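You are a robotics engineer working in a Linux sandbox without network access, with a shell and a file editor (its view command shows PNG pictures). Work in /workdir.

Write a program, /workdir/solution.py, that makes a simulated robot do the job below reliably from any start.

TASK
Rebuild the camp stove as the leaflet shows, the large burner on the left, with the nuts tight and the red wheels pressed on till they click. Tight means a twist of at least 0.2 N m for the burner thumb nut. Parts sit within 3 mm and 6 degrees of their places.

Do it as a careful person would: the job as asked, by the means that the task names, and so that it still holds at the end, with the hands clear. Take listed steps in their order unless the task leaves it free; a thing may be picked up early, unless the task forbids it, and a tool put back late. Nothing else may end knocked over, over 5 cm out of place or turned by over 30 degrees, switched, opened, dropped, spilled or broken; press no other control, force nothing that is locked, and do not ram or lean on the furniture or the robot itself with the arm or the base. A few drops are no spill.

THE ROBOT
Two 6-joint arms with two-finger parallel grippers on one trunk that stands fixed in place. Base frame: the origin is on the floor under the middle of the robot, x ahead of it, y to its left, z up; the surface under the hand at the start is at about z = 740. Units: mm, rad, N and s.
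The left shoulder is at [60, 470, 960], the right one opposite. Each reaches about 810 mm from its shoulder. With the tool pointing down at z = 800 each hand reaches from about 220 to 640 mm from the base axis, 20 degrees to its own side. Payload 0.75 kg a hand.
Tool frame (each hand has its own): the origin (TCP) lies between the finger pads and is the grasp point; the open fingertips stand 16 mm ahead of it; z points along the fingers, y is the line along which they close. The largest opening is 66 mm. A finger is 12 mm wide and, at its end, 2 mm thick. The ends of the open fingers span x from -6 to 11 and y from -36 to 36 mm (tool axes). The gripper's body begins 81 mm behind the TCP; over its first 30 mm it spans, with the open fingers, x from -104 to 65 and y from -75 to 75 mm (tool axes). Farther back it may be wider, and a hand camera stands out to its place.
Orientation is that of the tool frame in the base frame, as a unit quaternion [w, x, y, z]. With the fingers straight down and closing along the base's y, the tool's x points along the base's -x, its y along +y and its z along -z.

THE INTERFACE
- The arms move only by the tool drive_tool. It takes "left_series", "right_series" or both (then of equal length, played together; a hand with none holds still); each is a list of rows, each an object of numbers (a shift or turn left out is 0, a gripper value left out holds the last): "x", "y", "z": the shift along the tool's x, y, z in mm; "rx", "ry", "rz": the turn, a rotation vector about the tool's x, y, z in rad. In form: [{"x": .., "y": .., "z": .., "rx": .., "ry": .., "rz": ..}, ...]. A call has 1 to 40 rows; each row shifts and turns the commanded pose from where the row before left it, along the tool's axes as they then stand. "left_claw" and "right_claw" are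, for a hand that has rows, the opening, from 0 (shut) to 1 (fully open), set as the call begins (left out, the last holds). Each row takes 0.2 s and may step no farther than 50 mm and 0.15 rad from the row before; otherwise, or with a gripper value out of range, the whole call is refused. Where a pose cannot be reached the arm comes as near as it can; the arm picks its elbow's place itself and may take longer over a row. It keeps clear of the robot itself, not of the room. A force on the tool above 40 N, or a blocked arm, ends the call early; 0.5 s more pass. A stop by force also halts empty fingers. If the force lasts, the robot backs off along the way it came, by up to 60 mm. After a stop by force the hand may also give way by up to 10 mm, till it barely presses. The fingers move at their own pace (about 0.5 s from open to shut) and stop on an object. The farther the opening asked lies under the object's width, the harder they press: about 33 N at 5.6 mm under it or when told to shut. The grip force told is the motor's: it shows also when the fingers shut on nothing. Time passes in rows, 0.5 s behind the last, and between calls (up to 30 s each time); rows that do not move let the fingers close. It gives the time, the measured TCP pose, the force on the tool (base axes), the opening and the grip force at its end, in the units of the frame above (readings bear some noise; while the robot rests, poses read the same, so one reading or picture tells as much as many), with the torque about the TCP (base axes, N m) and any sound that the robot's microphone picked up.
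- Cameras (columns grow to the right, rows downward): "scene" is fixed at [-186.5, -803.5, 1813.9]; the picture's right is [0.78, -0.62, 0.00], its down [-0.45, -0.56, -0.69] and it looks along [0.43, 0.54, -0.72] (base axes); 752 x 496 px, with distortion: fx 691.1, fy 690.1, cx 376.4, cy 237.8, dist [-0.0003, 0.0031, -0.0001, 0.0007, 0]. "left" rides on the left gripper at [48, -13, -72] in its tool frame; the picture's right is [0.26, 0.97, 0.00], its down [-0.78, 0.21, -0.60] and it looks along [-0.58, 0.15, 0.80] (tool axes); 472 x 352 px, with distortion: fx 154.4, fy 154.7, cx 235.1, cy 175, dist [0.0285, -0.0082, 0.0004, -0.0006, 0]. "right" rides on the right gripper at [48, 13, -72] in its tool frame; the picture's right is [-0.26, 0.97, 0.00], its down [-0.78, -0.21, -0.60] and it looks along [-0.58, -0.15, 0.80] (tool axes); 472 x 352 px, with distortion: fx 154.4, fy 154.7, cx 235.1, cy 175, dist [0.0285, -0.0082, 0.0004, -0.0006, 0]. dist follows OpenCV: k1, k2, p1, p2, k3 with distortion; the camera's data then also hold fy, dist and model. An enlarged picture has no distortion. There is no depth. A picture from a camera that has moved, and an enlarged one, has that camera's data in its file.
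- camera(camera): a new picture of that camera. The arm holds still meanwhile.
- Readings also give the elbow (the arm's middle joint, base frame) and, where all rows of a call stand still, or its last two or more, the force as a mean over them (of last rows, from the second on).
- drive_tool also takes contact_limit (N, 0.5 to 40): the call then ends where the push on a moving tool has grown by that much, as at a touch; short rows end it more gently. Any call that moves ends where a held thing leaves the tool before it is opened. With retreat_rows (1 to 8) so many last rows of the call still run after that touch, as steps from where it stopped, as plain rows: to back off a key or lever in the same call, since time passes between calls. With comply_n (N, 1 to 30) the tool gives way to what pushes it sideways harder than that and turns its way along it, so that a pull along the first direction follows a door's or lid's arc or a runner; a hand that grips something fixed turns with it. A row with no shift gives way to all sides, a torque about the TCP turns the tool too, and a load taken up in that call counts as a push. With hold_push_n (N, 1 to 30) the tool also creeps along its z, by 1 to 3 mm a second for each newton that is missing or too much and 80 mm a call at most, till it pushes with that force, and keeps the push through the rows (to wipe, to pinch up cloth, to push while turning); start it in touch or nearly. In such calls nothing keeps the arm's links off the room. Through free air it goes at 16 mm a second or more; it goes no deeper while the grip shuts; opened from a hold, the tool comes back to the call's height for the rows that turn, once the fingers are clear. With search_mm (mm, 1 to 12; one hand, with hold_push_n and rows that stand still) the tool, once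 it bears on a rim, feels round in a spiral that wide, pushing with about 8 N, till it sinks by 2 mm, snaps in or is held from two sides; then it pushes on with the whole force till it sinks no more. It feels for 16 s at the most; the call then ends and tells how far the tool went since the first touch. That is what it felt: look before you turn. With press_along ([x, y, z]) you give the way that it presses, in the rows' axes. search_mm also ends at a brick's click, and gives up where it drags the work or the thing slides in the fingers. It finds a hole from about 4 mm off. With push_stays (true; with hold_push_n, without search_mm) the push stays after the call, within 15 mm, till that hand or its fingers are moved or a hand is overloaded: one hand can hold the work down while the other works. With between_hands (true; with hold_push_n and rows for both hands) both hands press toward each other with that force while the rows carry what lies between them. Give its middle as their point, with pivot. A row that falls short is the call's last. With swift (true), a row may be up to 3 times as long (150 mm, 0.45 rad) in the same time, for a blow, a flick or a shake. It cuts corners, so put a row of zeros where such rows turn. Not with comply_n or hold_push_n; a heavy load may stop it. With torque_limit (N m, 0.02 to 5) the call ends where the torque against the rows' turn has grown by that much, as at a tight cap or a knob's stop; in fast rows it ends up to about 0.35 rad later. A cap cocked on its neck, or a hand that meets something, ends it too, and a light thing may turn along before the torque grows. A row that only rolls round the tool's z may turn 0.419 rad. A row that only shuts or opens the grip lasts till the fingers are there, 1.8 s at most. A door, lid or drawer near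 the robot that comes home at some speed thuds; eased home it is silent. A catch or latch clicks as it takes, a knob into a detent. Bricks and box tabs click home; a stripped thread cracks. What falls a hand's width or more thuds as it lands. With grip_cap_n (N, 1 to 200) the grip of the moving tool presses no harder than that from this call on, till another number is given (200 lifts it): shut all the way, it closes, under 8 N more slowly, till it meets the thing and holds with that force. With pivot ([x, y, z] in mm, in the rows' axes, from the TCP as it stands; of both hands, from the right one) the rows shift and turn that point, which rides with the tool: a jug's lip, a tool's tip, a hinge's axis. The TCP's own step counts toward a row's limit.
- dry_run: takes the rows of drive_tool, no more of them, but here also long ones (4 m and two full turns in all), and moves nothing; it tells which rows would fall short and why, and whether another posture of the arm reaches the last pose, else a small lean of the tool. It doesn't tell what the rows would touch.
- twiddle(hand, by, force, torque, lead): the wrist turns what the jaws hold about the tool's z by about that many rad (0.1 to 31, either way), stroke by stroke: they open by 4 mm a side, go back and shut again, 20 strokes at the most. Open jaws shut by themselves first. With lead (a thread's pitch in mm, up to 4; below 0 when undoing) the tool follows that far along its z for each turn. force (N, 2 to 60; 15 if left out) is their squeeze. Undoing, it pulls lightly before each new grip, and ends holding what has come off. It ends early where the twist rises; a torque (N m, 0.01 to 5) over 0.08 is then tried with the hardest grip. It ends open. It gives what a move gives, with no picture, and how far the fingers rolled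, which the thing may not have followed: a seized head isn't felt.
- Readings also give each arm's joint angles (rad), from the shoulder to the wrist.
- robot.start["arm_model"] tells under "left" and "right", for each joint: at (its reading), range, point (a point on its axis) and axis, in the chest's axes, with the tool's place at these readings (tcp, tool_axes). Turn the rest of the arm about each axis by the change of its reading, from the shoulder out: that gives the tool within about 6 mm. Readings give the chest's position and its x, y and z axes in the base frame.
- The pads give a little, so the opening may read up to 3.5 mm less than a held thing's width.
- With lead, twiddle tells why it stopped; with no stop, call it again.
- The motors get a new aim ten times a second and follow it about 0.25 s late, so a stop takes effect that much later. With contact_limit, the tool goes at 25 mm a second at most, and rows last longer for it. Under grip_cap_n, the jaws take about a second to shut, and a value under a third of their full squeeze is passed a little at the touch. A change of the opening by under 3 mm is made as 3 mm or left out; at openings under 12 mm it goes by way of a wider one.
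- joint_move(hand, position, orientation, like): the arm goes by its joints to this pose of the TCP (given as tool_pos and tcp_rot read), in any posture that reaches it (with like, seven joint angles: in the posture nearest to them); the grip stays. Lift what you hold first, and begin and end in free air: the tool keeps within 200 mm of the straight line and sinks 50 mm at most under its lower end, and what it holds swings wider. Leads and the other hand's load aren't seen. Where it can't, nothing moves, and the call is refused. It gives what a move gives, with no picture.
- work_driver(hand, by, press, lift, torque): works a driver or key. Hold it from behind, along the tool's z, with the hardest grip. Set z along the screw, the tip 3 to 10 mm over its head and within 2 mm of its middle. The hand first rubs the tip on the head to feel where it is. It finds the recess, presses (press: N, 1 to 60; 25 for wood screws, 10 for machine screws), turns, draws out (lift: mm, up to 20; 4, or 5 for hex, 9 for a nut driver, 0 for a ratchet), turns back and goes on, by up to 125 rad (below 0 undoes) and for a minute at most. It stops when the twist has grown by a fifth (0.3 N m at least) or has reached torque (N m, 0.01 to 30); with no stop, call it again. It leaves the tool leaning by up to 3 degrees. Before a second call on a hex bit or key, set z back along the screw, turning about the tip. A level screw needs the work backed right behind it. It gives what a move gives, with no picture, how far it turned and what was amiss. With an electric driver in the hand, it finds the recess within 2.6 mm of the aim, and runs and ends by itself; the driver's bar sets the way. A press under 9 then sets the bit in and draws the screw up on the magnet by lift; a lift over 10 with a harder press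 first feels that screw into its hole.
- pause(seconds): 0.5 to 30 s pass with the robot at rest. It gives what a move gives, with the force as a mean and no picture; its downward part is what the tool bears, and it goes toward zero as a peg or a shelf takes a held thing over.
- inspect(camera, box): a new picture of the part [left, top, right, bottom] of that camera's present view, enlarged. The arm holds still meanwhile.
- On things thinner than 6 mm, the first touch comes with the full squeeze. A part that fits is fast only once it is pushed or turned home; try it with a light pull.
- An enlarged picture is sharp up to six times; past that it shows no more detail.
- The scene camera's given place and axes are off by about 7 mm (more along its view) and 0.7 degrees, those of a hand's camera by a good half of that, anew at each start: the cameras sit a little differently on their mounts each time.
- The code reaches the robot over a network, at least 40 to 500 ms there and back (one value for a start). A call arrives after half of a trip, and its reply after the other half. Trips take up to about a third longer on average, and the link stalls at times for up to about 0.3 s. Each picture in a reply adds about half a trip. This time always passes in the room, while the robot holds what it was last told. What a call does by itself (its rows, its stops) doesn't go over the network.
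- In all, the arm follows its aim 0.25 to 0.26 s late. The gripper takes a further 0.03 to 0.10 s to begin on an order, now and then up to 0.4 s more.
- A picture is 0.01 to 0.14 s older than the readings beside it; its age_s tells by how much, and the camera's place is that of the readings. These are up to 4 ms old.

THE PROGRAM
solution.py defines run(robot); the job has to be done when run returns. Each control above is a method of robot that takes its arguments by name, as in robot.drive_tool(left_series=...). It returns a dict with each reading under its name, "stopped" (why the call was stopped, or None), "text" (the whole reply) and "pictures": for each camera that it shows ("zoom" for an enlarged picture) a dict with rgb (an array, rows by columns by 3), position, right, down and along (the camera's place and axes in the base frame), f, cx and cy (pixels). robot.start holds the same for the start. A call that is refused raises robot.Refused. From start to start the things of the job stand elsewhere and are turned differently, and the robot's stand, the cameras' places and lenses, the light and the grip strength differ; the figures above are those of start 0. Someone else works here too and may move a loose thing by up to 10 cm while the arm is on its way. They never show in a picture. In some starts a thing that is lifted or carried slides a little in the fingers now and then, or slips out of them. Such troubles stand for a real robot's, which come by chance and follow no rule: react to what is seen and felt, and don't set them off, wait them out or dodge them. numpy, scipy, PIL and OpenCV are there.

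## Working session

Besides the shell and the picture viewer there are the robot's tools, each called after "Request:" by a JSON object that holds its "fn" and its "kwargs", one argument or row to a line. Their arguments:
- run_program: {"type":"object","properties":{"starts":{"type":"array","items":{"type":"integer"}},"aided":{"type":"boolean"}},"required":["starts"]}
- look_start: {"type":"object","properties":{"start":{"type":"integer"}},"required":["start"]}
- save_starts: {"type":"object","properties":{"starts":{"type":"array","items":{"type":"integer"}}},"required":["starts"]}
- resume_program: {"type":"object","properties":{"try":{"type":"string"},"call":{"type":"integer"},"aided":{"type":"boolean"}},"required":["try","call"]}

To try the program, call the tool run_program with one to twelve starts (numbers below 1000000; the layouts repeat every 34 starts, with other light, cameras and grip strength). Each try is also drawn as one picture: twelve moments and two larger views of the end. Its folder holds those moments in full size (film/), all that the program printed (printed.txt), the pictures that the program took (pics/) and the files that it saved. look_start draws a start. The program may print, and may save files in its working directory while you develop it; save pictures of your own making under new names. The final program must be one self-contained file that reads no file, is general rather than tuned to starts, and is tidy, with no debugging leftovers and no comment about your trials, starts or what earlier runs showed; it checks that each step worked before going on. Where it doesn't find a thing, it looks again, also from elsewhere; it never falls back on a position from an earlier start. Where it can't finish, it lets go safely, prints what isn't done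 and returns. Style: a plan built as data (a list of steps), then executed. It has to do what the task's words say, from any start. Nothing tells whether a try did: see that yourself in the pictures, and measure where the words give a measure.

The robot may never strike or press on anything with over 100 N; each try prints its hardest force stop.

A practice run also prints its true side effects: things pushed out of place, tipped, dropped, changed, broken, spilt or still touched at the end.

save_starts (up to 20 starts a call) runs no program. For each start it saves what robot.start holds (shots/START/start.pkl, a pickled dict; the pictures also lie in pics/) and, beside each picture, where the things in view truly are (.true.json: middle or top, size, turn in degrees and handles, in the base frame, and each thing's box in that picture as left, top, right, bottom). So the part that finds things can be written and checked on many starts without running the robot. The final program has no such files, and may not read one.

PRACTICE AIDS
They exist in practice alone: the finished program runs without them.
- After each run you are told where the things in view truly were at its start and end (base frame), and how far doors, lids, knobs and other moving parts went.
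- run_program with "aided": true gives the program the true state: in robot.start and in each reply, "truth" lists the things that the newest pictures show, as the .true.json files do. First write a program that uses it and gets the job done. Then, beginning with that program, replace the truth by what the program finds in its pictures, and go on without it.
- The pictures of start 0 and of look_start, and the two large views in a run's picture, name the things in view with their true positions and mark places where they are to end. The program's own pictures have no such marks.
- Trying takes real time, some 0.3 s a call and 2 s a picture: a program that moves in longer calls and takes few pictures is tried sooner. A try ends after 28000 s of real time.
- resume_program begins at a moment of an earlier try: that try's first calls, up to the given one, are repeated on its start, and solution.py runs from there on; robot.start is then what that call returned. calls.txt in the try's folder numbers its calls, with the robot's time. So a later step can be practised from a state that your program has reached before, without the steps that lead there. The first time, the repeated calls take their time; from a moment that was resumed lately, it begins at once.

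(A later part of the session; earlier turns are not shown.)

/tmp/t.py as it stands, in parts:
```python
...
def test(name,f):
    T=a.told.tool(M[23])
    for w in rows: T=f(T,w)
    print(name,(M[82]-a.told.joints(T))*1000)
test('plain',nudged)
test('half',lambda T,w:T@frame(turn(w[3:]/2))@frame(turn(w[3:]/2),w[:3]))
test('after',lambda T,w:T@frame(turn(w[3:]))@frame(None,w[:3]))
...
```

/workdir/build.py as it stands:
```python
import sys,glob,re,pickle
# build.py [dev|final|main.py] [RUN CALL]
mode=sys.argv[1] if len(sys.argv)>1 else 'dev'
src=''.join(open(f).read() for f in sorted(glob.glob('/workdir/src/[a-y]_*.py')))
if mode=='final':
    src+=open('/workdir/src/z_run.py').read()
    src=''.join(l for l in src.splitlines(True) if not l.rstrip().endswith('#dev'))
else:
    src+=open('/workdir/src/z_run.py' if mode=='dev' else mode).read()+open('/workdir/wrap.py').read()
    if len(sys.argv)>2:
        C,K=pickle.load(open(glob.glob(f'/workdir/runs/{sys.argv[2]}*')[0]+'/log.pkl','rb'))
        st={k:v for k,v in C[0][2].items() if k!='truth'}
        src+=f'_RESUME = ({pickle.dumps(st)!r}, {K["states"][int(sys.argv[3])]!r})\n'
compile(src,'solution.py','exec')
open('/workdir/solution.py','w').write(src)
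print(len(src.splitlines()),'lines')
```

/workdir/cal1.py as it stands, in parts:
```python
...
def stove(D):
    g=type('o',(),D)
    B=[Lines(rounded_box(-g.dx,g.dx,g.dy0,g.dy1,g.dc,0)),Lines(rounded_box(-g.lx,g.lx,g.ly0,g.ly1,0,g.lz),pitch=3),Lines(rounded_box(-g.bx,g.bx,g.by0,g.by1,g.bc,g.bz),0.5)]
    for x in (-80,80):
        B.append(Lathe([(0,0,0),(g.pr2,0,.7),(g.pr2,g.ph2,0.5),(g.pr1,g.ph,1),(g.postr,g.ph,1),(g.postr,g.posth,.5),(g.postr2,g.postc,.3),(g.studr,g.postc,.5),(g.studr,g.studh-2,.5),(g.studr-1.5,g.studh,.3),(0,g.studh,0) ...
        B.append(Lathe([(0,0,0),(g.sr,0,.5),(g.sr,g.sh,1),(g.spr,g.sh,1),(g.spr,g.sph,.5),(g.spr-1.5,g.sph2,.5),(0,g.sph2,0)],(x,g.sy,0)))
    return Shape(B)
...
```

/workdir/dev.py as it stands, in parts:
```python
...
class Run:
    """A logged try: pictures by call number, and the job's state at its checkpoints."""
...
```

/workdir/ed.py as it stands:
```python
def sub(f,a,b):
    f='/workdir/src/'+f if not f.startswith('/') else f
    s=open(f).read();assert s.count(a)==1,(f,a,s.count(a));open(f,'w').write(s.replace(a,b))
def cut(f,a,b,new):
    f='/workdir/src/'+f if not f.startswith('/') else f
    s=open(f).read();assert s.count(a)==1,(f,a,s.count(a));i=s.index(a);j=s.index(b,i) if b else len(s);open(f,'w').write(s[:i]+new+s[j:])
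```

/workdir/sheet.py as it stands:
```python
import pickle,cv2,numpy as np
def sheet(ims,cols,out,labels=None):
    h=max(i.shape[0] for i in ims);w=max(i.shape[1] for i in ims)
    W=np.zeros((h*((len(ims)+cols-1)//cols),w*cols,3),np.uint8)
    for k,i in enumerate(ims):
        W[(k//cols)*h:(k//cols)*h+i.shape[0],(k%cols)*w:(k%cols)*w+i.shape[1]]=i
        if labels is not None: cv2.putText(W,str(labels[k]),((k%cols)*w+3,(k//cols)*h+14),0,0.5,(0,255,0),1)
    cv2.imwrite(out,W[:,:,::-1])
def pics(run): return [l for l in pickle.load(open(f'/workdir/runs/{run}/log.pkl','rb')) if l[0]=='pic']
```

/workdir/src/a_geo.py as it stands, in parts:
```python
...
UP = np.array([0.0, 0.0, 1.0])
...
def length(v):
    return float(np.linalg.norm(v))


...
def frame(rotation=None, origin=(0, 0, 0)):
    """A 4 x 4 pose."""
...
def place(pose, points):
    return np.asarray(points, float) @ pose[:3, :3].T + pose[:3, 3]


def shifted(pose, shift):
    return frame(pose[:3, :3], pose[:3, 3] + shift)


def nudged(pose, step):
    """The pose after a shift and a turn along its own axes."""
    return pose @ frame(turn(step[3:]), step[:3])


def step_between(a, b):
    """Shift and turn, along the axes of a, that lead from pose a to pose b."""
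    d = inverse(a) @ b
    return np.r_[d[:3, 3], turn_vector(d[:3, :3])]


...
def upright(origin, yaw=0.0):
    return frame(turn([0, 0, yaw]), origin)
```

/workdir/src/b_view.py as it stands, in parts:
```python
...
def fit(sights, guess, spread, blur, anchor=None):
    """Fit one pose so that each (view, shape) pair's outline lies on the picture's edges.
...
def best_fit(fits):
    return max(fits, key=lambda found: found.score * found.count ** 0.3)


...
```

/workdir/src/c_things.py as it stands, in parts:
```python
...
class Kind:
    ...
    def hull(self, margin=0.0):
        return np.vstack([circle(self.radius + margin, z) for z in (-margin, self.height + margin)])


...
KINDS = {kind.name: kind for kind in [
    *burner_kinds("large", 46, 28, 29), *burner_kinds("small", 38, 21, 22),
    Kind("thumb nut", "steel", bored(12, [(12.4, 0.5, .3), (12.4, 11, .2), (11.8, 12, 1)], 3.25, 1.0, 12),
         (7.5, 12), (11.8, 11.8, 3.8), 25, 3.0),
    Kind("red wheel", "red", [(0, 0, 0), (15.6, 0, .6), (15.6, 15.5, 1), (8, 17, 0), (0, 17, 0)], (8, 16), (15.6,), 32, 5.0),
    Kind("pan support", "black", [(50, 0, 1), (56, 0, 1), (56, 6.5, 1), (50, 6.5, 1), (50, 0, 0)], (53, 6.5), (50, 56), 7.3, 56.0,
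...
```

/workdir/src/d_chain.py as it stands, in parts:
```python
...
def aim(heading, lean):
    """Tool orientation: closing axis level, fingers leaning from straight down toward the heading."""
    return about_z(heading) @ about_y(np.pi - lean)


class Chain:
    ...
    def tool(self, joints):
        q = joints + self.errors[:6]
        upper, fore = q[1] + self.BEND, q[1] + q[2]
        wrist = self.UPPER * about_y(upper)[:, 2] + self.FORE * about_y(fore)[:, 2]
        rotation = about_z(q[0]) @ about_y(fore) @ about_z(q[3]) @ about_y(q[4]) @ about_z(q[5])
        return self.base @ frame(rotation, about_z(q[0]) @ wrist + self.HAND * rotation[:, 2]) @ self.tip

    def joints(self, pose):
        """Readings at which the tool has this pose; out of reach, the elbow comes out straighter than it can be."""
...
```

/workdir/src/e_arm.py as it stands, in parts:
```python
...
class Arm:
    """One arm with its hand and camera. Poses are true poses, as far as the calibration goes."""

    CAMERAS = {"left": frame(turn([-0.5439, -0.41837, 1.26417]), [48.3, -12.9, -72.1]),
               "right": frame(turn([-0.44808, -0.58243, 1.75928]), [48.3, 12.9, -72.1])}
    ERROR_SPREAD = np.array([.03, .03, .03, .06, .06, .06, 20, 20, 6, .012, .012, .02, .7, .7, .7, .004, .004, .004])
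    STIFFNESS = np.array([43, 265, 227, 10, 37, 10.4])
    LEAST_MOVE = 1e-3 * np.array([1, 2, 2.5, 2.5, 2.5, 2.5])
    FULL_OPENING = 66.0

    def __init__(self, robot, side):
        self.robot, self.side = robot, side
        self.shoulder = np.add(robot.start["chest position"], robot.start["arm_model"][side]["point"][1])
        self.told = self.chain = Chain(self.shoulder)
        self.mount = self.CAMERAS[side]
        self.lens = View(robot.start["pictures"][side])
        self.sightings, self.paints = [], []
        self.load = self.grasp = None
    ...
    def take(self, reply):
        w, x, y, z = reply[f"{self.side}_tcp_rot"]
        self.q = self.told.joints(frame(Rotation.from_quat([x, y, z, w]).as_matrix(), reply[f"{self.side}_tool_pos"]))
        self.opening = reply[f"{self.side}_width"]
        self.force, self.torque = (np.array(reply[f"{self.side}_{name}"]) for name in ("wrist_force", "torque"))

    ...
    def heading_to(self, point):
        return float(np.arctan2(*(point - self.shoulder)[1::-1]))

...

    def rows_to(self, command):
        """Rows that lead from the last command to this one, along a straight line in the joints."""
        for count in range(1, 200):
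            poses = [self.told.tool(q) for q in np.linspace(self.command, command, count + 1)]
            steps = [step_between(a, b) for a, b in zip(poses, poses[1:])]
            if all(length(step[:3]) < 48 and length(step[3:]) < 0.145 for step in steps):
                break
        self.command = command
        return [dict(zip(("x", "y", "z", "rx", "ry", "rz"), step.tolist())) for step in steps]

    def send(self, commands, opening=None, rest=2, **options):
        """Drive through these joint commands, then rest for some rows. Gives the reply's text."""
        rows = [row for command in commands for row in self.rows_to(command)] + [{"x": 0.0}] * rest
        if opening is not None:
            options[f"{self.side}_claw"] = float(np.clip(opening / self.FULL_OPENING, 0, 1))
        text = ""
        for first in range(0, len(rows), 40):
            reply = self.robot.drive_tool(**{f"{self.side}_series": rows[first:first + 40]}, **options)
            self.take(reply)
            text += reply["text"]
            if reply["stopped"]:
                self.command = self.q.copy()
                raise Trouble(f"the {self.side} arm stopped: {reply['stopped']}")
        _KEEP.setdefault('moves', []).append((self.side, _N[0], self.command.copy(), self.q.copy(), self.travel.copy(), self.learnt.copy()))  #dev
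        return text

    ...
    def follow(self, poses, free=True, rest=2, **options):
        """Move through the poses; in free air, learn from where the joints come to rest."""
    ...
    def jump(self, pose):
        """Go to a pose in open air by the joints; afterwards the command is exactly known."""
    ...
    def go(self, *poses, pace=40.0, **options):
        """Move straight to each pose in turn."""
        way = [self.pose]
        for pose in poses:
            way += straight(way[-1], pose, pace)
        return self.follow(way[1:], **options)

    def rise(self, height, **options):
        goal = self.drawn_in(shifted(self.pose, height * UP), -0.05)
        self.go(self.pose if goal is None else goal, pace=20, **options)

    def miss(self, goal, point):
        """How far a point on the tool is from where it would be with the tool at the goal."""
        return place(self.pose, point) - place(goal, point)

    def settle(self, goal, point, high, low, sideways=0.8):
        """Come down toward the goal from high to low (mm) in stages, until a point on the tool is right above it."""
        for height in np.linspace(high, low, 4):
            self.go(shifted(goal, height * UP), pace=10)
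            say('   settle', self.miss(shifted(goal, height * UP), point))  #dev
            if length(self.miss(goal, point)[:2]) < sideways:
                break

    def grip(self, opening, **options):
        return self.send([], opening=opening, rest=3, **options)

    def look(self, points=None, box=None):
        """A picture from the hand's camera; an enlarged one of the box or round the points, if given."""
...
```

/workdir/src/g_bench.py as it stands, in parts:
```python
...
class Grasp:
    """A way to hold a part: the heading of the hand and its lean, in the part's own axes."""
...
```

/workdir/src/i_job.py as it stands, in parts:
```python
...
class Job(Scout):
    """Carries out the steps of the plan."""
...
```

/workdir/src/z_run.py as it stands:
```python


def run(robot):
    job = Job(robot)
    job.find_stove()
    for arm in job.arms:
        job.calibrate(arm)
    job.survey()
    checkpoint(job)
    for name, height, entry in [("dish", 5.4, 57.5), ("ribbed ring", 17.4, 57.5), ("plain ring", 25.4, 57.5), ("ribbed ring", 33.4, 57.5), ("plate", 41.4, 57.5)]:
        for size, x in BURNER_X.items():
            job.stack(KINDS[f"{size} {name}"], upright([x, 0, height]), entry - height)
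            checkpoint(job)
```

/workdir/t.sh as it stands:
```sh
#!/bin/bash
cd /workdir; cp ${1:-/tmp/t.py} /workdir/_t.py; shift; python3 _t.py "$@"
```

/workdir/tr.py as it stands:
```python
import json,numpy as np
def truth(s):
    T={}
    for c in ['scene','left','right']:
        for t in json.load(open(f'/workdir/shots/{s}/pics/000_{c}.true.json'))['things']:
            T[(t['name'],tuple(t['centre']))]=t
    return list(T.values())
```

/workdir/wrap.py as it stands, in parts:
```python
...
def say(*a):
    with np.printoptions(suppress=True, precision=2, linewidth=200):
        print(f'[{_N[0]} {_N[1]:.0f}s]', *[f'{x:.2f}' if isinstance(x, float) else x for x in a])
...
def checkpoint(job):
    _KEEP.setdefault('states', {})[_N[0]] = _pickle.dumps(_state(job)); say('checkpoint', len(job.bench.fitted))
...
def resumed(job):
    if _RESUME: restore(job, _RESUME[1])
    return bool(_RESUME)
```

```bash
cd /workdir; cat > ex/e6.py <<'EOF'

def run(robot):
    job=Job(robot);resumed(job)
    arm=job.arms[1];arm.rise(70)
    H=frame(aim(0,0.2),[420,-400,950])
    K=("x","y","z","rx","ry","rz")
    def rows(ws,**k):
        r=robot.drive_tool(right_series=[dict(zip(K,map(float,w))) for w in ws],**k);arm.take(r);return r
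    def back(ws): return [step_between(nudged(np.eye(4),np.array(w,float)),np.eye(4)) for w in ws[::-1]]
    Z=[[0]*6];ref=[None]
    def read(name):
        w=[[20,20,-30,.05,.05,.1]]*3
        rows(w+Z*2+back(w)+Z*4);T=arm.told.tool(arm.q)
        if ref[0] is None: ref[0]=T
        say(name,step_between(ref[0],T)*[1,1,1,1e3,1e3,1e3]);arm.jump(H)
    arm.jump(H)
    read('a');read('a');read('a')
    for _ in range(8): rows([[0.03,0,0,0,0,0]]*40)
    read('0.03 x 320 = 9.6')
    for _ in range(5): rows([[0.14,0,0,0,0,0]]*40)
    read('0.14 x 200 = 28')
    for _ in range(8): rows([[0,0,0,0.00004,0,0]]*40)
    read('rx 12.8')
    for _ in range(5): rows([[0,0,0,0.00014,0,0]]*40)
    read('rx 28')
    for _ in range(30): rows(Z)
    read('empty')
    fw=[[0.03,-0.46,0.01,-0.0002,0.0002,0.125]]*12
    for _ in range(8): rows(fw+Z*2);rows(back(fw)+Z*2)
    read('smooth')
    fw=[[0.0,-0.5,0.0,0,0,0.125]]*12
    for _ in range(8): rows(fw+Z*2);rows(back(fw)+Z*2)
    read('smooth2')
    fw=[[0,0,0,0,0,0.125]]*6+[[-3.4,0.45,-20.67,-0.0088,-0.0405,0.1243]]+[[0,0,0,0,0,0.125]]*5
    for _ in range(8): rows(fw+Z*2);rows(back(fw)+Z*2)
    read('jump')
EOF
python3 build.py ex/e6.py 016 21
```

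```text
1499 lines
```

Request:
{"fn": "resume_program", "kwargs": {
  "try": "016_start3",
  "call": 303
}}

```text
start 3: the program ran to its end; ended at 1008 s after 128 calls; force stops 0; side effects: none; picture: runs/018_start3/film.png
truly, at the start (base frame, mm): stove body middle [465.0, -25.0, 792.0], turned -90.0 degrees; large burner dish middle [549.0, 209.0, 754.0], turned -177.0 degrees; large ribbed ring middle [401.0, 187.0, 752.0], turned -67.0 degrees; large plain ring middle [312.0, 183.0, 752.0], turned -22.0 degrees; large ribbed ring middle [425.0, 287.0, 752.0], turned -90.0 degrees; large burner plate middle [298.0, 89.0, 744.0], turned -120.0 degrees; pan support middle [620.0, 352.0, 779.0], turned -79.0 degrees; small burner dish middle [296.0, -10.0, 746.0], turned 96.0 degrees; small ribbed ring middle [377.0, -265.0, 752.0], turned 44.0 degrees; small plain ring middle [294.0, -129.0, 744.0], turned 81.0 degrees; small ribbed ring middle [502.0, -289.0, 752.0], turned 79.0 degrees; small burner plate middle [300.0, -198.0, 749.0], turned 38.0 degrees; pan support middle [590.0, -424.0, 780.0], turned 15.0 degrees; gas control wheel middle [372.0, 430.0, 748.0], turned 135.0 degrees; burner thumb nut middle [461.0, -424.0, 754.0], turned -26.0 degrees; gas control wheel middle [312.0, -492.0, 748.0], turned 129.0 degrees
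truly, at the end (base frame, mm): stove body middle [465.0, -25.0, 792.0], turned -90.0 degrees; large burner dish middle [479.0, 56.0, 799.0], turned 166.0 degrees; large ribbed ring middle [479.0, 55.0, 809.0], turned -49.0 degrees; large plain ring middle [479.0, 56.0, 817.0], turned -77.0 degrees; large ribbed ring middle [479.0, 55.0, 825.0], turned -161.0 degrees; large burner plate middle [480.0, 56.0, 833.0], turned -125.0 degrees; pan support middle [620.0, 352.0, 779.0], turned -79.0 degrees; small burner dish middle [480.0, -105.0, 799.0], turned 55.0 degrees; small ribbed ring middle [480.0, -105.0, 825.0], turned 57.0 degrees; small plain ring middle [479.0, -105.0, 817.0], turned -5.0 degrees; small ribbed ring middle [480.0, -106.0, 809.0], turned 97.0 degrees; small burner plate middle [481.0, -104.0, 833.0], turned -9.0 degrees; pan support middle [590.0, -424.0, 780.0], turned 15.0 degrees; burner thumb nut middle [478.0, 439.0, 746.0], turned 131.0 degrees; gas control wheel middle [372.0, 430.0, 748.0], turned 135.0 degrees; burner thumb nut middle [480.0, -105.0, 849.0], turned 13.0 degrees
[3 561s] a [0. 0. 0. 0. 0. 0.]
[5 565s] a [ 0.49  1.46  2.98  3.91  5.92 -2.31]
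[7 569s] a [1.76 0.12 2.43 0.28 5.96 2.03]
[17 641s] 0.03 x 320 = 9.6 [ 1.    0.15  1.55  1.64 -0.01 -4.16]
[24 688s] 0.14 x 200 = 28 [21.6   0.    4.75  3.73  5.93 -4.3 ]
[34 760s] rx 12.8 [-1.55 -1.87  2.49 -0.29  4.01 -3.96]
[41 807s] rx 28 [-0.02 -0.42  2.23 37.74  3.35 -5.35]
[73 834s] empty [ 2.58  2.6   1.41  1.92  5.95 -2.13]
[91 891s] smooth [-2.11 -4.46  3.77  2.13  7.93 -0.13]
[109 949s] smooth2 [ 4.46  1.81  4.1   4.05  3.92 -0.33]
[127 1007s] jump [ 1.92  0.23  0.47  1.7   3.97 -4.14]
```

```bash
cd /workdir; python3 - <<'EOF'
s=open('/tmp/t.py').read()
s=s[:s.index("test('half'")]+'''
test('deg',lambda T,w:nudged(T,np.r_[w[:3].round(1),np.radians(np.degrees(w[3:]).round(2))]))
test('deg4',lambda T,w:nudged(T,np.r_[w[:3].round(1),np.radians(np.degrees(w[3:].round(4)).round(2))]))
print('observed', [17,9,-8,22,23,9])
'''
open('/tmp/t.py','w').write(s)
EOF
./t.sh
```

```text
792
plain [-0.  0. -0.  0.  0. -0.]
deg [ 17.5   9.6 -10.3  21.7  25.1  12.5]
deg4 [19.   9.1 -9.2 17.9 24.  17.2]
observed [17, 9, -8, 22, 23, 9]
```

```bash
cd /workdir; cat > /tmp/t.py <<'EOF'
from ed import *
cut('e_arm.py','    def rows_to(self, command):','    def send(','''    def rows_to(self, command):
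        """Rows that lead to this command along a straight line in the joints, in the steps that the drive resolves."""
        for count in range(1, 200):
            poses = [self.told.tool(q) for q in np.linspace(self.command, command, count + 1)]
            steps = [step_between(a, b) for a, b in zip(poses, poses[1:])]
            if all(length(step[:3]) < 48 and length(step[3:]) < 0.145 for step in steps):
                break
        rows, reached = [], poses[0]
        for pose in poses[1:]:
            step = np.rint(step_between(reached, pose) / self.RESOLUTION) * self.RESOLUTION
            rows.append(dict(zip(("x", "y", "z", "rx", "ry", "rz"), step.tolist())))
            reached = nudged(reached, step)
        self.command = self.told.joints(reached)
        return rows

''')
sub('e_arm.py','''    FULL_OPENING = 66.0
''','''    RESOLUTION = np.repeat([0.1, np.radians(0.01)], 3)
    FULL_OPENING = 66.0
''')
EOF
./t.sh
cat > ex/e5.py <<'EOF'

def brief(t):
    return [l for l in t.split('\n') if not l.startswith(('left','chest','right','clock'))]
def run(robot):
    job=Job(robot);resumed(job)
    kind=KINDS['thumb nut'];seat=upright([80,0,49.4])
    arm=job.arms[1];nut=job.bench.stove@seat
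    arm.rise(70);arm.jump(arm.pose);arm.learnt[:]=0
    h0=arm.heading_to(nut[:3,3])
    way=[Grasp(kind,h,0.0).tool(nut) for h in h0+np.arange(1.5,-1.51,-0.115)]
    pinch=Grasp(kind,0,0).pinch
    def height():
        view=arm.look(place(nut,kind.hull(22)))
        f=best_fit([fit([(view,kind.shape)],shifted(nut,z*UP),[1,1,3,.03,.03,.03],2) for z in (0,2.5,5)])
        say('   nut',f.score,step_between(nut,f.pose)*[1,1,1,57,57,57])
    arm.go(shifted(way[0],50*UP),opening=42);arm.settle(way[0],pinch,30,20);arm.go(way[0],pace=5)
    for k in range(15):
        a=arm.miss(way[0],pinch)
        if k%2==0: height()
        arm.grip(0);b=arm.miss(way[0],pinch);w=arm.opening;t0=arm.torque@arm.pose[:3,2]
        if k==10: checkpoint(job)
        if k<10:
            t=arm.follow(way[1:],free=False)
        else:
            t=''
            for i in range(1,len(way),3):
                t+=arm.follow(way[i:i+3],free=False);say('      ',arm.torque@arm.pose[:3,2],(arm.command-arm.q)[5]*1000,arm.opening,arm.force)
        say(k,a,b,w,t0,'|',arm.miss(way[-1],pinch),arm.opening,arm.force,arm.torque@arm.pose[:3,2],(arm.command-arm.q)[5]*1000,brief(t))
        arm.grip(42)
        arm.follow(way[::-1][1:])
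    arm.rise(60);height()
EOF
python3 build.py ex/e5.py 016 21
```

```text
1500 lines
```

Request:
{"fn": "resume_program", "kwargs": {
  "try": "016_start3",
  "call": 303
}}

```text
start 3: the program ran to its end; ended at 845 s after 115 calls; force stops 0; side effects: none; picture: runs/019_start3/film.png
truly, at the start (base frame, mm): stove body middle [465.0, -25.0, 792.0], turned -90.0 degrees; large burner dish middle [549.0, 209.0, 754.0], turned -177.0 degrees; large ribbed ring middle [401.0, 187.0, 752.0], turned -67.0 degrees; large plain ring middle [312.0, 183.0, 752.0], turned -22.0 degrees; large ribbed ring middle [425.0, 287.0, 752.0], turned -90.0 degrees; large burner plate middle [298.0, 89.0, 744.0], turned -120.0 degrees; pan support middle [620.0, 352.0, 779.0], turned -79.0 degrees; small burner dish middle [296.0, -10.0, 746.0], turned 96.0 degrees; small ribbed ring middle [377.0, -265.0, 752.0], turned 44.0 degrees; small plain ring middle [294.0, -129.0, 744.0], turned 81.0 degrees; small ribbed ring middle [502.0, -289.0, 752.0], turned 79.0 degrees; small burner plate middle [300.0, -198.0, 749.0], turned 38.0 degrees; pan support middle [590.0, -424.0, 780.0], turned 15.0 degrees; gas control wheel middle [372.0, 430.0, 748.0], turned 135.0 degrees; burner thumb nut middle [461.0, -424.0, 754.0], turned -26.0 degrees; gas control wheel middle [312.0, -492.0, 748.0], turned 129.0 degrees
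truly, at the end (base frame, mm): stove body middle [465.0, -25.0, 792.0], turned -90.0 degrees; large burner dish middle [479.0, 55.0, 799.0], turned 166.0 degrees; large ribbed ring middle [479.0, 55.0, 809.0], turned -49.0 degrees; large plain ring middle [479.0, 55.0, 817.0], turned -76.0 degrees; large ribbed ring middle [479.0, 55.0, 825.0], turned -161.0 degrees; large burner plate middle [480.0, 56.0, 833.0], turned -125.0 degrees; pan support middle [620.0, 352.0, 779.0], turned -79.0 degrees; small burner dish middle [480.0, -105.0, 799.0], turned 55.0 degrees; small ribbed ring middle [480.0, -105.0, 825.0], turned 39.0 degrees; small plain ring middle [479.0, -105.0, 817.0], turned -18.0 degrees; small ribbed ring middle [480.0, -106.0, 809.0], turned 90.0 degrees; small burner plate middle [481.0, -105.0, 832.0], turned -31.0 degrees; pan support middle [590.0, -424.0, 780.0], turned 15.0 degrees; burner thumb nut middle [478.0, 439.0, 746.0], turned 131.0 degrees; gas control wheel middle [372.0, 430.0, 748.0], turned 135.0 degrees; burner thumb nut middle [480.0, -105.0, 842.0], turned -46.0 degrees
6 -6.7]
[66 748s]        -0.06 5.76 23.60 [ 3.9  4.1 -4. ]
[67 750s]        -0.07 9.79 23.60 [13.8 11.9  0.5]
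[68 752s]        -0.04 4.89 23.60 [14.4 12.   1.5]
[69 753s]        -0.05 0.03 23.60 [ 9.9  8.6 -1.8]
[70 755s]        -0.00 -1.80 23.20 [13.4 11.4 -0.9]
[71 757s]        -0.04 6.79 23.20 [ 6.3  4.9 -2.3]
[72 759s]        -0.06 -0.28 23.20 [14.2 10.7  0.2]
[73 760s]        -0.07 2.84 23.20 [14.7 11.3 -0.2]
[73 760s] 11 [-0.38  0.35 -0.67] [ 0.06 -0.06 -0.76] 23.60 0.01 | [ 0.65 -0.18 -0.85] 23.20 [14.7 11.3 -0.2] -0.07 2.84 []
[76 768s]    nut 0.76 [-0.4  -0.4   0.72 -0.22  0.03 -0.  ]
[78 771s]        -0.11 11.36 23.60 [11.9 11.5 -2.1]
[79 773s]        -0.10 12.20 23.60 [ 4.9  5.  -3.9]
[80 775s]        -0.14 15.72 23.60 [ 2.7  4.8 -5.7]
[81 777s]        -0.18 17.78 23.60 [ 7.8  7.1 -3.6]
[82 778s]        -0.20 15.36 23.60 [13.3  9.8 -0.3]
[83 780s]        -0.23 19.01 23.60 [14.8  9.8 -1.4]
[84 782s]        -0.28 17.80 23.60 [13.4 11.  -1. ]
[85 784s]        -0.16 11.40 23.20 [11.   7.7 -3.6]
[86 785s]        -0.23 17.85 23.20 [-0.7 -3.4  3.4]
[86 785s] 12 [0.21 0.01 1.23] [ 0.42 -0.12  1.24] 23.60 -0.03 | [1.05 0.72 0.77] 23.20 [-0.7 -3.4  3.4] -0.23 17.85 []
[90 796s]        -0.30 20.31 23.20 [ 1.   1.3 -8.6]
[91 798s]        -0.26 26.72 23.60 [ 1.3  1.  -6.6]
[92 800s]        -0.31 21.13 23.60 [12.8 10.1 -2.1]
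[93 802s]        -0.12 9.25 23.60 [12.2  9.6 -0.9]
[94 803s]        -0.23 21.74 23.90 [13.8 11.4 -1.7]
[95 805s]        -0.24 20.01 23.20 [12.1 10.2 -3.8]
[96 807s]        -0.16 13.92 23.60 [12.1 10.3 -2.4]
[97 808s]        -0.23 19.17 23.60 [13.4  9.6 -1.1]
[98 810s]        -0.13 12.08 23.60 [14.2  9.8  0. ]
[98 810s] 13 [ 0.96 -0.07 -0.17] [ 0.74  0.2  -0.17] 23.90 0.07 | [0.96 0.2  0.18] 23.60 [14.2  9.8  0. ] -0.13 12.08 []
[101 818s]    nut 0.71 [ 0.   -0.37  0.49 -0.2  -0.56  0.01]
[103 821s]        -0.20 17.60 23.90 [ 9.9  8.8 -5.8]
[104 823s]        -0.26 15.23 23.60 [13.5 10.4 -3.2]
[105 825s]        -0.09 6.93 23.60 [12.9 10.6 -1.7]
[106 826s]        -0.13 12.55 23.90 [13.   9.  -4.2]
[107 828s]        -0.33 21.80 23.60 [13.5 11.8 -2.6]
[108 830s]        -0.08 12.30 23.60 [12.6 10.1 -4.6]
[109 832s]        -0.22 17.79 23.90 [ 8.9  7.8 -5.5]
[110 834s]        -0.21 21.06 23.20 [ 8.1  6.3 -4. ]
[111 835s]        -0.22 17.61 23.90 [-3.2 -4.5  3. ]
[111 835s] 14 [ 0.5  -0.86 -0.76] [-0.02 -0.33 -0.87] 23.20 -0.05 | [ 0.53 -0.03 -0.24] 23.90 [-3.2 -4.5  3. ] -0.22 17.61 []
[115 845s]    nut 0.63 [-0.28  0.32 -0.03 -0.27  0.32  0.03]
```

```bash
cd /workdir; cut -c1-220 runs/019_start3/printed.txt
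```

```text
[4 560s]    settle [-0.27  0.14  1.19]
[6 563s]    nut 0.72 [-0.2  -0.56  6.21 -0.82 -0.36 -0.  ]
[8 570s] 0 [0.36 0.53 0.53] [0.51 0.25 0.32] 23.60 0.04 | [ 0.45 -0.28  0.05] 23.60 [ 5.4  4.5 -6.9] -0.03 2.67 []
[12 586s] 1 [ 0.7   0.26 -0.76] [ 0.6   0.46 -0.86] 23.60 -0.01 | [ 0.35 -0.39 -1.15] 23.60 [13.3 10.7 -3.9] -0.05 2.86 []
[15 594s]    nut 0.71 [-0.31 -0.3   5.51 -0.52 -0.37  0.02]
[17 602s] 2 [ 0.5  -0.51 -0.57] [ 0.09 -0.03 -0.67] 23.90 -0.03 | [ 0.53  0.14 -1.05] 23.90 [14.  11.4 -2.7] -0.03 3.44 []
[21 617s] 3 [ 0.86 -0.74 -0.46] [ 0.16 -0.03 -0.37] 23.60 0.04 | [ 0.68  0.17 -0.52] 23.60 [13.  11.7 -2.2] -0.05 2.99 []
[24 625s]    nut 0.74 [-0.2  -0.34  4.59 -0.84  0.14  0.  ]
[26 633s] 4 [-0.23 -0.57 -0.66] [-0.29 -0.39 -0.76] 23.60 0.03 | [ 1.02  0.56 -1.01] 23.60 [17.  12.8 -3.7] -0.06 1.37 []
[30 648s] 5 [ 0.2  -0.8   0.03] [-0.08 -0.44  0.04] 23.90 0.05 | [ 0.77  0.34 -0.44] 23.90 [13.1 11.  -5.2] -0.01 4.72 []
[33 656s]    nut 0.75 [ 0.08 -0.46  3.81 -0.74 -0.35  0.01]
[35 664s] 6 [ 0.17  1.01 -0.17] [ 0.57  0.31 -0.27] 23.20 0.01 | [ 0.19 -0.4  -0.67] 23.20 [ 7.   5.2 -5.2] -0.02 7.67 []
[39 680s] 7 [ 0.08 -0.73  0.03] [-0.3  -0.26 -0.06] 23.90 0.06 | [ 0.87  0.24 -0.54] 23.60 [12.7 10.  -4.4] -0.08 4.99 []
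[42 687s]    nut 0.72 [-0.08 -0.5   2.92 -0.57 -0.12  0.  ]
[44 695s] 8 [-0.37 -0.17 -0.16] [-0.16 -0.38 -0.16] 23.60 -0.02 | [ 1.08  0.24 -0.43] 23.60 [13.1 11.2 -4. ] -0.07 2.36 []
[48 710s] 9 [ 0.41 -0.78  0.65] [-0.01 -0.22  0.53] 23.60 -0.03 | [0.67 0.14 0.26] 23.20 [ 6.3  4.1 -6.2] -0.04 2.22 []
[51 718s]    nut 0.75 [ 0.02 -0.4   1.75 -0.2  -0.44 -0.  ]
[52 720s] checkpoint 10
[53 722s]        -0.09 5.95 23.90 [14.1 11.8 -1.5]
[54 723s]        -0.05 3.02 23.90 [-0.6 -0.7 -5.5]
[55 725s]        -0.08 10.53 23.90 [10.6  9.5  0.7]
[56 727s]        -0.04 7.25 23.90 [11.8 10.6 -0.2]
[57 729s]        -0.07 11.77 23.90 [11.7  9.9  0.1]
[58 730s]        -0.04 5.71 23.90 [14.6 10.9 -0.1]
[59 732s]        -0.03 3.57 23.90 [ 8.3  6.6 -1.7]
[60 734s]        -0.04 8.72 23.90 [ 8.2  5.8 -0.8]
[61 736s]        -0.01 5.89 23.90 [14.1 10.5 -0.1]
[61 736s] 10 [ 0.91 -1.2   0.84] [ 0.21 -0.11  0.73] 23.90 -0.05 | [ 0.72 -0.18  0.14] 23.90 [14.1 10.5 -0.1] -0.01 5.89 []
[65 746s]        -0.04 9.98 23.60 [ 6.1  5.6 -6.7]
[66 748s]        -0.06 5.76 23.60 [ 3.9  4.1 -4. ]
[67 750s]        -0.07 9.79 23.60 [13.8 11.9  0.5]
[68 752s]        -0.04 4.89 23.60 [14.4 12.   1.5]
[69 753s]        -0.05 0.03 23.60 [ 9.9  8.6 -1.8]
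[70 755s]        -0.00 -1.80 23.20 [13.4 11.4 -0.9]
[71 757s]        -0.04 6.79 23.20 [ 6.3  4.9 -2.3]
[72 759s]        -0.06 -0.28 23.20 [14.2 10.7  0.2]
[73 760s]        -0.07 2.84 23.20 [14.7 11.3 -0.2]
[73 760s] 11 [-0.38  0.35 -0.67] [ 0.06 -0.06 -0.76] 23.60 0.01 | [ 0.65 -0.18 -0.85] 23.20 [14.7 11.3 -0.2] -0.07 2.84 []
[76 768s]    nut 0.76 [-0.4  -0.4   0.72 -0.22  0.03 -0.  ]
[78 771s]        -0.11 11.36 23.60 [11.9 11.5 -2.1]
[79 773s]        -0.10 12.20 23.60 [ 4.9  5.  -3.9]
[80 775s]        -0.14 15.72 23.60 [ 2.7  4.8 -5.7]
[81 777s]        -0.18 17.78 23.60 [ 7.8  7.1 -3.6]
[82 778s]        -0.20 15.36 23.60 [13.3  9.8 -0.3]
[83 780s]        -0.23 19.01 23.60 [14.8  9.8 -1.4]
[84 782s]        -0.28 17.80 23.60 [13.4 11.  -1. ]
[85 784s]        -0.16 11.40 23.20 [11.   7.7 -3.6]
[86 785s]        -0.23 17.85 23.20 [-0.7 -3.4  3.4]
[86 785s] 12 [0.21 0.01 1.23] [ 0.42 -0.12  1.24] 23.60 -0.03 | [1.05 0.72 0.77] 23.20 [-0.7 -3.4  3.4] -0.23 17.85 []
[90 796s]        -0.30 20.31 23.20 [ 1.   1.3 -8.6]
[91 798s]        -0.26 26.72 23.60 [ 1.3  1.  -6.6]
[92 800s]        -0.31 21.13 23.60 [12.8 10.1 -2.1]
[93 802s]        -0.12 9.25 23.60 [12.2  9.6 -0.9]
[94 803s]        -0.23 21.74 23.90 [13.8 11.4 -1.7]
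[95 805s]        -0.24 20.01 23.20 [12.1 10.2 -3.8]
[96 807s]        -0.16 13.92 23.60 [12.1 10.3 -2.4]
[97 808s]        -0.23 19.17 23.60 [13.4  9.6 -1.1]
[98 810s]        -0.13 12.08 23.60 [14.2  9.8  0. ]
[98 810s] 13 [ 0.96 -0.07 -0.17] [ 0.74  0.2  -0.17] 23.90 0.07 | [0.96 0.2  0.18] 23.60 [14.2  9.8  0. ] -0.13 12.08 []
[101 818s]    nut 0.71 [ 0.   -0.37  0.49 -0.2  -0.56  0.01]
[103 821s]        -0.20 17.60 23.90 [ 9.9  8.8 -5.8]
[104 823s]        -0.26 15.23 23.60 [13.5 10.4 -3.2]
[105 825s]        -0.09 6.93 23.60 [12.9 10.6 -1.7]
[106 826s]        -0.13 12.55 23.90 [13.   9.  -4.2]
[107 828s]        -0.33 21.80 23.60 [13.5 11.8 -2.6]
[108 830s]        -0.08 12.30 23.60 [12.6 10.1 -4.6]
[109 832s]        -0.22 17.79 23.90 [ 8.9  7.8 -5.5]
[110 834s]        -0.21 21.06 23.20 [ 8.1  6.3 -4. ]
[111 835s]        -0.22 17.61 23.90 [-3.2 -4.5  3. ]
[111 835s] 14 [ 0.5  -0.86 -0.76] [-0.02 -0.33 -0.87] 23.20 -0.05 | [ 0.53 -0.03 -0.24] 23.90 [-3.2 -4.5  3. ] -0.22 17.61 []
[115 845s]    nut 0.63 [-0.28  0.32 -0.03 -0.27  0.32  0.03]
```

```bash
cd /workdir; cat > ex/e7.py <<'EOF'

def brief(t):
    return [l for l in t.split('\n') if not l.startswith(('left','chest','right','clock'))]
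def run(robot):
    job=Job(robot);resumed(job)
    kind=KINDS['thumb nut'];seat=upright([80,0,49.4])
    arm=job.arms[1];nut=job.bench.stove@seat
    arm.take(robot.pause(seconds=0.5));arm.jump(shifted(arm.pose,20*UP))
    h0=arm.heading_to(nut[:3,3])
    pinch=Grasp(kind,0,0).pinch
    for dz,dx in ((0,0),(-2,0),(4,0),(-2,-3)):
        def tool(h):
            g=Grasp(kind,h,0.0);g.pinch=g.pinch+[dx,0,0];return shifted(g.tool(nut),dz*UP)
        way=[tool(h) for h in h0+np.arange(0.75,-0.76,-0.125)]
        for lim in (0.2,0.25,0.3,0.35,0.4,0.5):
            arm.go(shifted(way[0],30*UP),opening=42);arm.go(way[0],pace=5);a=arm.miss(way[0],pinch)
            arm.grip(0);q=arm.q[5]
            try:
                t=arm.follow(way[1:],free=False,torque_limit=lim);t='no stop'
            except Trouble as e: t=str(e)[20:150]
            say(dz,dx,lim,a,arm.q[5]-q,arm.opening,arm.torque@arm.pose[:3,2],t)
            arm.grip(42)
            if t=='no stop': break
    arm.rise(60)
EOF
python3 build.py ex/e7.py 019 52; tail -1 runs/019_start3/calls.txt
```

```text
1493 lines
418 844.7 s inspect
```

Request:
{"fn": "resume_program", "kwargs": {
  "try": "019_start3",
  "call": 418
}}

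```text
start 3: the program ran to its end; ended at 983 s after 58 calls; force stops 0; side effects: none; picture: runs/020_start3/film.png
truly, at the start (base frame, mm): stove body middle [465.0, -25.0, 792.0], turned -90.0 degrees; large burner dish middle [549.0, 209.0, 754.0], turned -177.0 degrees; large ribbed ring middle [401.0, 187.0, 752.0], turned -67.0 degrees; large plain ring middle [312.0, 183.0, 752.0], turned -22.0 degrees; large ribbed ring middle [425.0, 287.0, 752.0], turned -90.0 degrees; large burner plate middle [298.0, 89.0, 744.0], turned -120.0 degrees; pan support middle [620.0, 352.0, 779.0], turned -79.0 degrees; small burner dish middle [296.0, -10.0, 746.0], turned 96.0 degrees; small ribbed ring middle [377.0, -265.0, 752.0], turned 44.0 degrees; small plain ring middle [294.0, -129.0, 744.0], turned 81.0 degrees; small ribbed ring middle [502.0, -289.0, 752.0], turned 79.0 degrees; small burner plate middle [300.0, -198.0, 749.0], turned 38.0 degrees; pan support middle [590.0, -424.0, 780.0], turned 15.0 degrees; gas control wheel middle [372.0, 430.0, 748.0], turned 135.0 degrees; burner thumb nut middle [461.0, -424.0, 754.0], turned -26.0 degrees; gas control wheel middle [312.0, -492.0, 748.0], turned 129.0 degrees
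truly, at the end (base frame, mm): stove body middle [466.0, -30.0, 792.0], turned -90.0 degrees; large burner dish middle [481.0, 49.0, 799.0], turned 166.0 degrees; large ribbed ring middle [481.0, 49.0, 809.0], turned -49.0 degrees; large plain ring middle [481.0, 49.0, 817.0], turned -77.0 degrees; large ribbed ring middle [481.0, 49.0, 825.0], turned -161.0 degrees; large burner plate middle [480.0, 49.0, 833.0], turned -125.0 degrees; pan support middle [620.0, 352.0, 779.0], turned -79.0 degrees; small burner dish middle [481.0, -111.0, 799.0], turned 54.0 degrees; small ribbed ring middle [481.0, -110.0, 825.0], turned 34.0 degrees; small plain ring middle [481.0, -110.0, 817.0], turned -21.0 degrees; small ribbed ring middle [481.0, -111.0, 809.0], turned 88.0 degrees; small burner plate middle [482.0, -110.0, 832.0], turned -37.0 degrees; pan support middle [590.0, -424.0, 780.0], turned 15.0 degrees; burner thumb nut middle [478.0, 439.0, 746.0], turned 131.0 degrees; gas control wheel middle [372.0, 430.0, 748.0], turned 135.0 degrees; burner thumb nut middle [481.0, -110.0, 842.0], turned -58.0 degrees
[6 857s] 0 0 0.20 [1.17 0.67 1.83] 1.49 23.20 -0.15 no stop
[11 871s] -2 0 0.20 [1.15 0.76 2.74] 1.47 0.00 0.03 d: stopped in row 13 (right hand): the held thing left the tool; the commanded pose is now the measured one
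[16 882s] -2 0 0.25 [ 1.77  2.4  10.63] 0.20 0.00 0.06 d: stopped in row 3 (right hand): the held thing left the tool; the commanded pose is now the measured one
[21 893s] -2 0 0.30 [ 1.49  3.25 11.82] 1.50 0.00 -0.01 no stop
[26 908s] 4 0 0.20 [1.57 2.19 9.02] 1.50 0.00 -0.04 no stop
[31 920s] -2 -3 0.20 [1.34 0.58 5.82] 0.58 0.00 0.05 d: stopped in row 7 (right hand): the held thing left the tool; the commanded pose is now the measured one
[36 931s] -2 -3 0.25 [ 1.92 -0.46  2.23] 0.93 0.00 0.02 d: stopped in row 9 (right hand): the held thing left the tool; the commanded pose is now the measured one
[41 943s] -2 -3 0.30 [0.54 0.58 1.12] 1.19 0.00 0.01 d: stopped in row 11 (right hand): the held thing left the tool; the commanded pose is now the measured one
[46 956s] -2 -3 0.35 [ 0.57 -0.87 -0.77] 1.01 0.00 0.03 d: stopped in row 10 (right hand): the held thing left the tool; the commanded pose is now the measured one
[51 968s] -2 -3 0.40 [ 0.43 -1.06  0.23] 0.92 19.80 0.52 d: stopped in row 11 (right hand): the torque grew by the amount asked; the commanded pose is now the measured one
[56 980s] -2 -3 0.50 [ 0.01 -1.15  0.43] 1.26 0.00 0.02 d: stopped in row 13 (right hand): the held thing left the tool; the commanded pose is now the measured one
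```

```bash
cd /workdir; cut -c1-420 runs/013_start3/printed.txt | tail -8; cut -c1-420 runs/015_start3/printed.txt | tail -8; cat > /tmp/t.py <<'EOF'
from dev import *
r=Run('019')
print(r.C[90][2]['text'])
print([c[2].get('right_gripper_force') for c in r.C[1:] if isinstance(c[2],dict)][70:100])
import glob
for n in ('009_start10','009_start12','009_start14','009_start19','009_start25','010','011','012'):
    try:
        C,K=pickle.load(open(glob.glob(f'runs/{n}*')[0]+'/log.pkl','rb'))
        print(n,[max(c[2].get(s+'_gripper_force',0) for c in C if isinstance(c[2],dict)) for s in('left','right')])
    except Exception as e: print(n,e)
EOF
./t.sh
```

```text
[1 1s] jm [  2.49  -5.8  -14.92  -1.03  -5.67  -4.18] 1.30
[2 4s] jm [  1.49  -6.8  -11.92  -0.03  -3.67  -4.18]
[65 92s] jm [ -6.77 -34.78   6.21   2.    -7.84  -1.77] 91.50
[66 94s] jm [ -4.77 -32.78   2.21   3.    -5.84  -1.77]
[21 554s] 3 [1.04 1.11 8.04] [-0.8 -1.4  9.4] 23.20 []
[22 556s] 1 [1.04 1.19 8.03] [ 1.9  1.9 12.5] 23.20 []
[23 559s] -2 [1.13 1.21 7.92] [-13.9 -10.4   8.4] 23.20 []
[25 586s] [ 0.79 -0.98  0.55] clock: 586.4 | right_tool_pos: [476.2, -109.7, 862.6] | right_tcp_rot: [-0.008, 0.924, 0.381, -0.019] | right_wrist_force: [0.9, 3.5, 0.7] | right_torque: [-0.15, -0.09, 0.01] | right_width: 23.6 | right_gripper_force: 13.3 | fingers rolled: 2.67 | strokes: 5 | stopped: the arm has no room for the strokes
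[27 610s] [ 0.38 -0.8   2.18] clock: 609.7 | right_tool_pos: [476.1, -109.8, 864.3] | right_tcp_rot: [-0.018, 0.927, 0.375, -0.023] | right_wrist_force: [-1.8, 0.9, -0.6] | right_torque: [-0.1, -0.19, 0.03] | right_width: 23.6 | right_gripper_force: 12.0 | fingers rolled: 0.052 | strokes: 3 | stopped: the arm has no room for the strokes
[29 639s] [ 0.42 -1.29  5.99] clock: 639.3 | right_tool_pos: [477.6, -111.5, 868.1] | right_tcp_rot: [-0.024, 0.848, 0.529, -0.023] | right_wrist_force: [-2.7, -4.0, 0.8] | right_torque: [0.09, -0.27, 0.06] | right_width: 23.9 | right_gripper_force: 12.9 | fingers rolled: 0.052 | strokes: 3 | stopped: the arm has no room for the strokes
[31 669s] [-0.47 -1.62  6.24] clock: 668.7 | right_tool_pos: [475.8, -110.9, 868.5] | right_tcp_rot: [-0.03, 0.929, 0.366, -0.032] | right_wrist_force: [-3.9, -0.9, 0.7] | right_torque: [0.06, -0.1, -0.01] | right_width: 23.9 | right_gripper_force: 12.4 | fingers rolled: 0.052 | strokes: 3 | stopped: the arm has no room for the strokes
[33 693s] [-1.32 -1.82  5.07] clock: 692.8 | right_tool_pos: [475.3, -111.3, 867.4] | right_tcp_rot: [-0.038, 0.93, 0.364, -0.037] | right_wrist_force: [-0.7, 1.3, 0.3] | right_torque: [-0.15, -0.11, 0.03] | right_width: 23.6 | right_gripper_force: 13.3 | fingers rolled: 0.052 | strokes: 3 | stopped: the arm has no room for the strokes
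clock: 796.1
left_tool_pos: [292.0, 478.8, 1023.0]
left_tcp_rot: [0.018, 0.013, 1.0, -0.005]
left_wrist_force: [0.0, -0.8, -0.2]
left_mean force: [-0.02, 0.0, 0.25]
left_torque: [0.03, 0.01, 0.03]
left_width: 66.1
left_gripper_force: 0.0
left_joint angles: [-0.049, -0.436, 0.0, 2.122, 0.01, 1.419, -0.077]
left_elbow: [-13.0, 466.0, 1257.3]
right_tool_pos: [481.9, -105.3, 856.9]
right_tcp_rot: [-0.012, -0.145, 0.989, 0.005]
right_wrist_force: [1.0, 1.3, -8.6]
right_mean force: [8.67, 6.95, -3.07]
right_torque: [0.11, -0.18, 0.3]
right_width: 23.2
right_gripper_force: 33.0
right_joint angles: [0.705, 0.859, 0.0, 0.895, 0.023, 1.403, 0.408]
right_elbow: [263.2, -297.9, 1110.9]
right joints allow a turn about the tool's z of: [2.618, -3.491]
chest position: [-0.1, -0.0, 960.2]
chest axes: [[1.0, 0.0, -0.0001], [0.0, 1.0, 0.0], [0.0001, 0.0, 1.0]]
[33.0, 33.0, 32.7, 0.0, 0.2, None, 32.9, 33.0, 33.4, 33.0, 33.7, 33.3, 33.1, 32.4, 33.0, 32.9, 0.2, 0.0, 33.3, 33.0, 32.8, 33.2, 33.0, 33.1, 33.0, 33.0, 33.4, 32.8, 0.0, 0.1]
009_start10 too many values to unpack (expected 2)
009_start12 too many values to unpack (expected 2)
009_start14 too many values to unpack (expected 2)
009_start19 too many values to unpack (expected 2)
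009_start25 too many values to unpack (expected 2)
010 [Errno 2] No such file or directory: 'runs/010_start4/log.pkl'
011 [Errno 2] No such file or directory: 'runs/011_start29/log.pkl'
012 [33.8, 33.6]
```

```bash
cd /workdir; cat > ex/e7.py <<'EOF'

DZ,LEAN,STEP,REST=-2,0.0,0.04,0
def run(robot):
    job=Job(robot);resumed(job)
    kind=KINDS['thumb nut'];seat=upright([80,0,49.4])
    arm=job.arms[1];nut=job.bench.stove@seat
    arm.take(robot.pause(seconds=0.5));arm.jump(shifted(arm.pose,20*UP))
    h0=arm.heading_to(nut[:3,3])
    pinch=Grasp(kind,0,LEAN).pinch
    for k in range(3):
        way=[shifted(Grasp(kind,h,LEAN).tool(nut),DZ*UP) for h in h0+np.arange(0.4,-0.41,-STEP)]
        arm.go(shifted(way[0],30*UP),opening=42);arm.settle(way[0],pinch,20,14);arm.go(way[0],pace=5,free=False);a=arm.miss(way[0],pinch)
        arm.grip(0);say(a,arm.opening,arm.torque@arm.pose[:3,2],(arm.command-arm.q)[5]*1000)
        out=[]
        for w in way[1:]:
            arm.follow([w],free=False,rest=REST);out.append([100*arm.torque@arm.pose[:3,2],(arm.command-arm.q)[5]*1000,arm.opening*10,*10*step_between(w,arm.pose)[:3]])
        print(np.array(out).T.round().astype(int).tolist())
        arm.grip(42)
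    arm.rise(60)
EOF
python3 build.py ex/e7.py 019 52
```

```text
1488 lines
```

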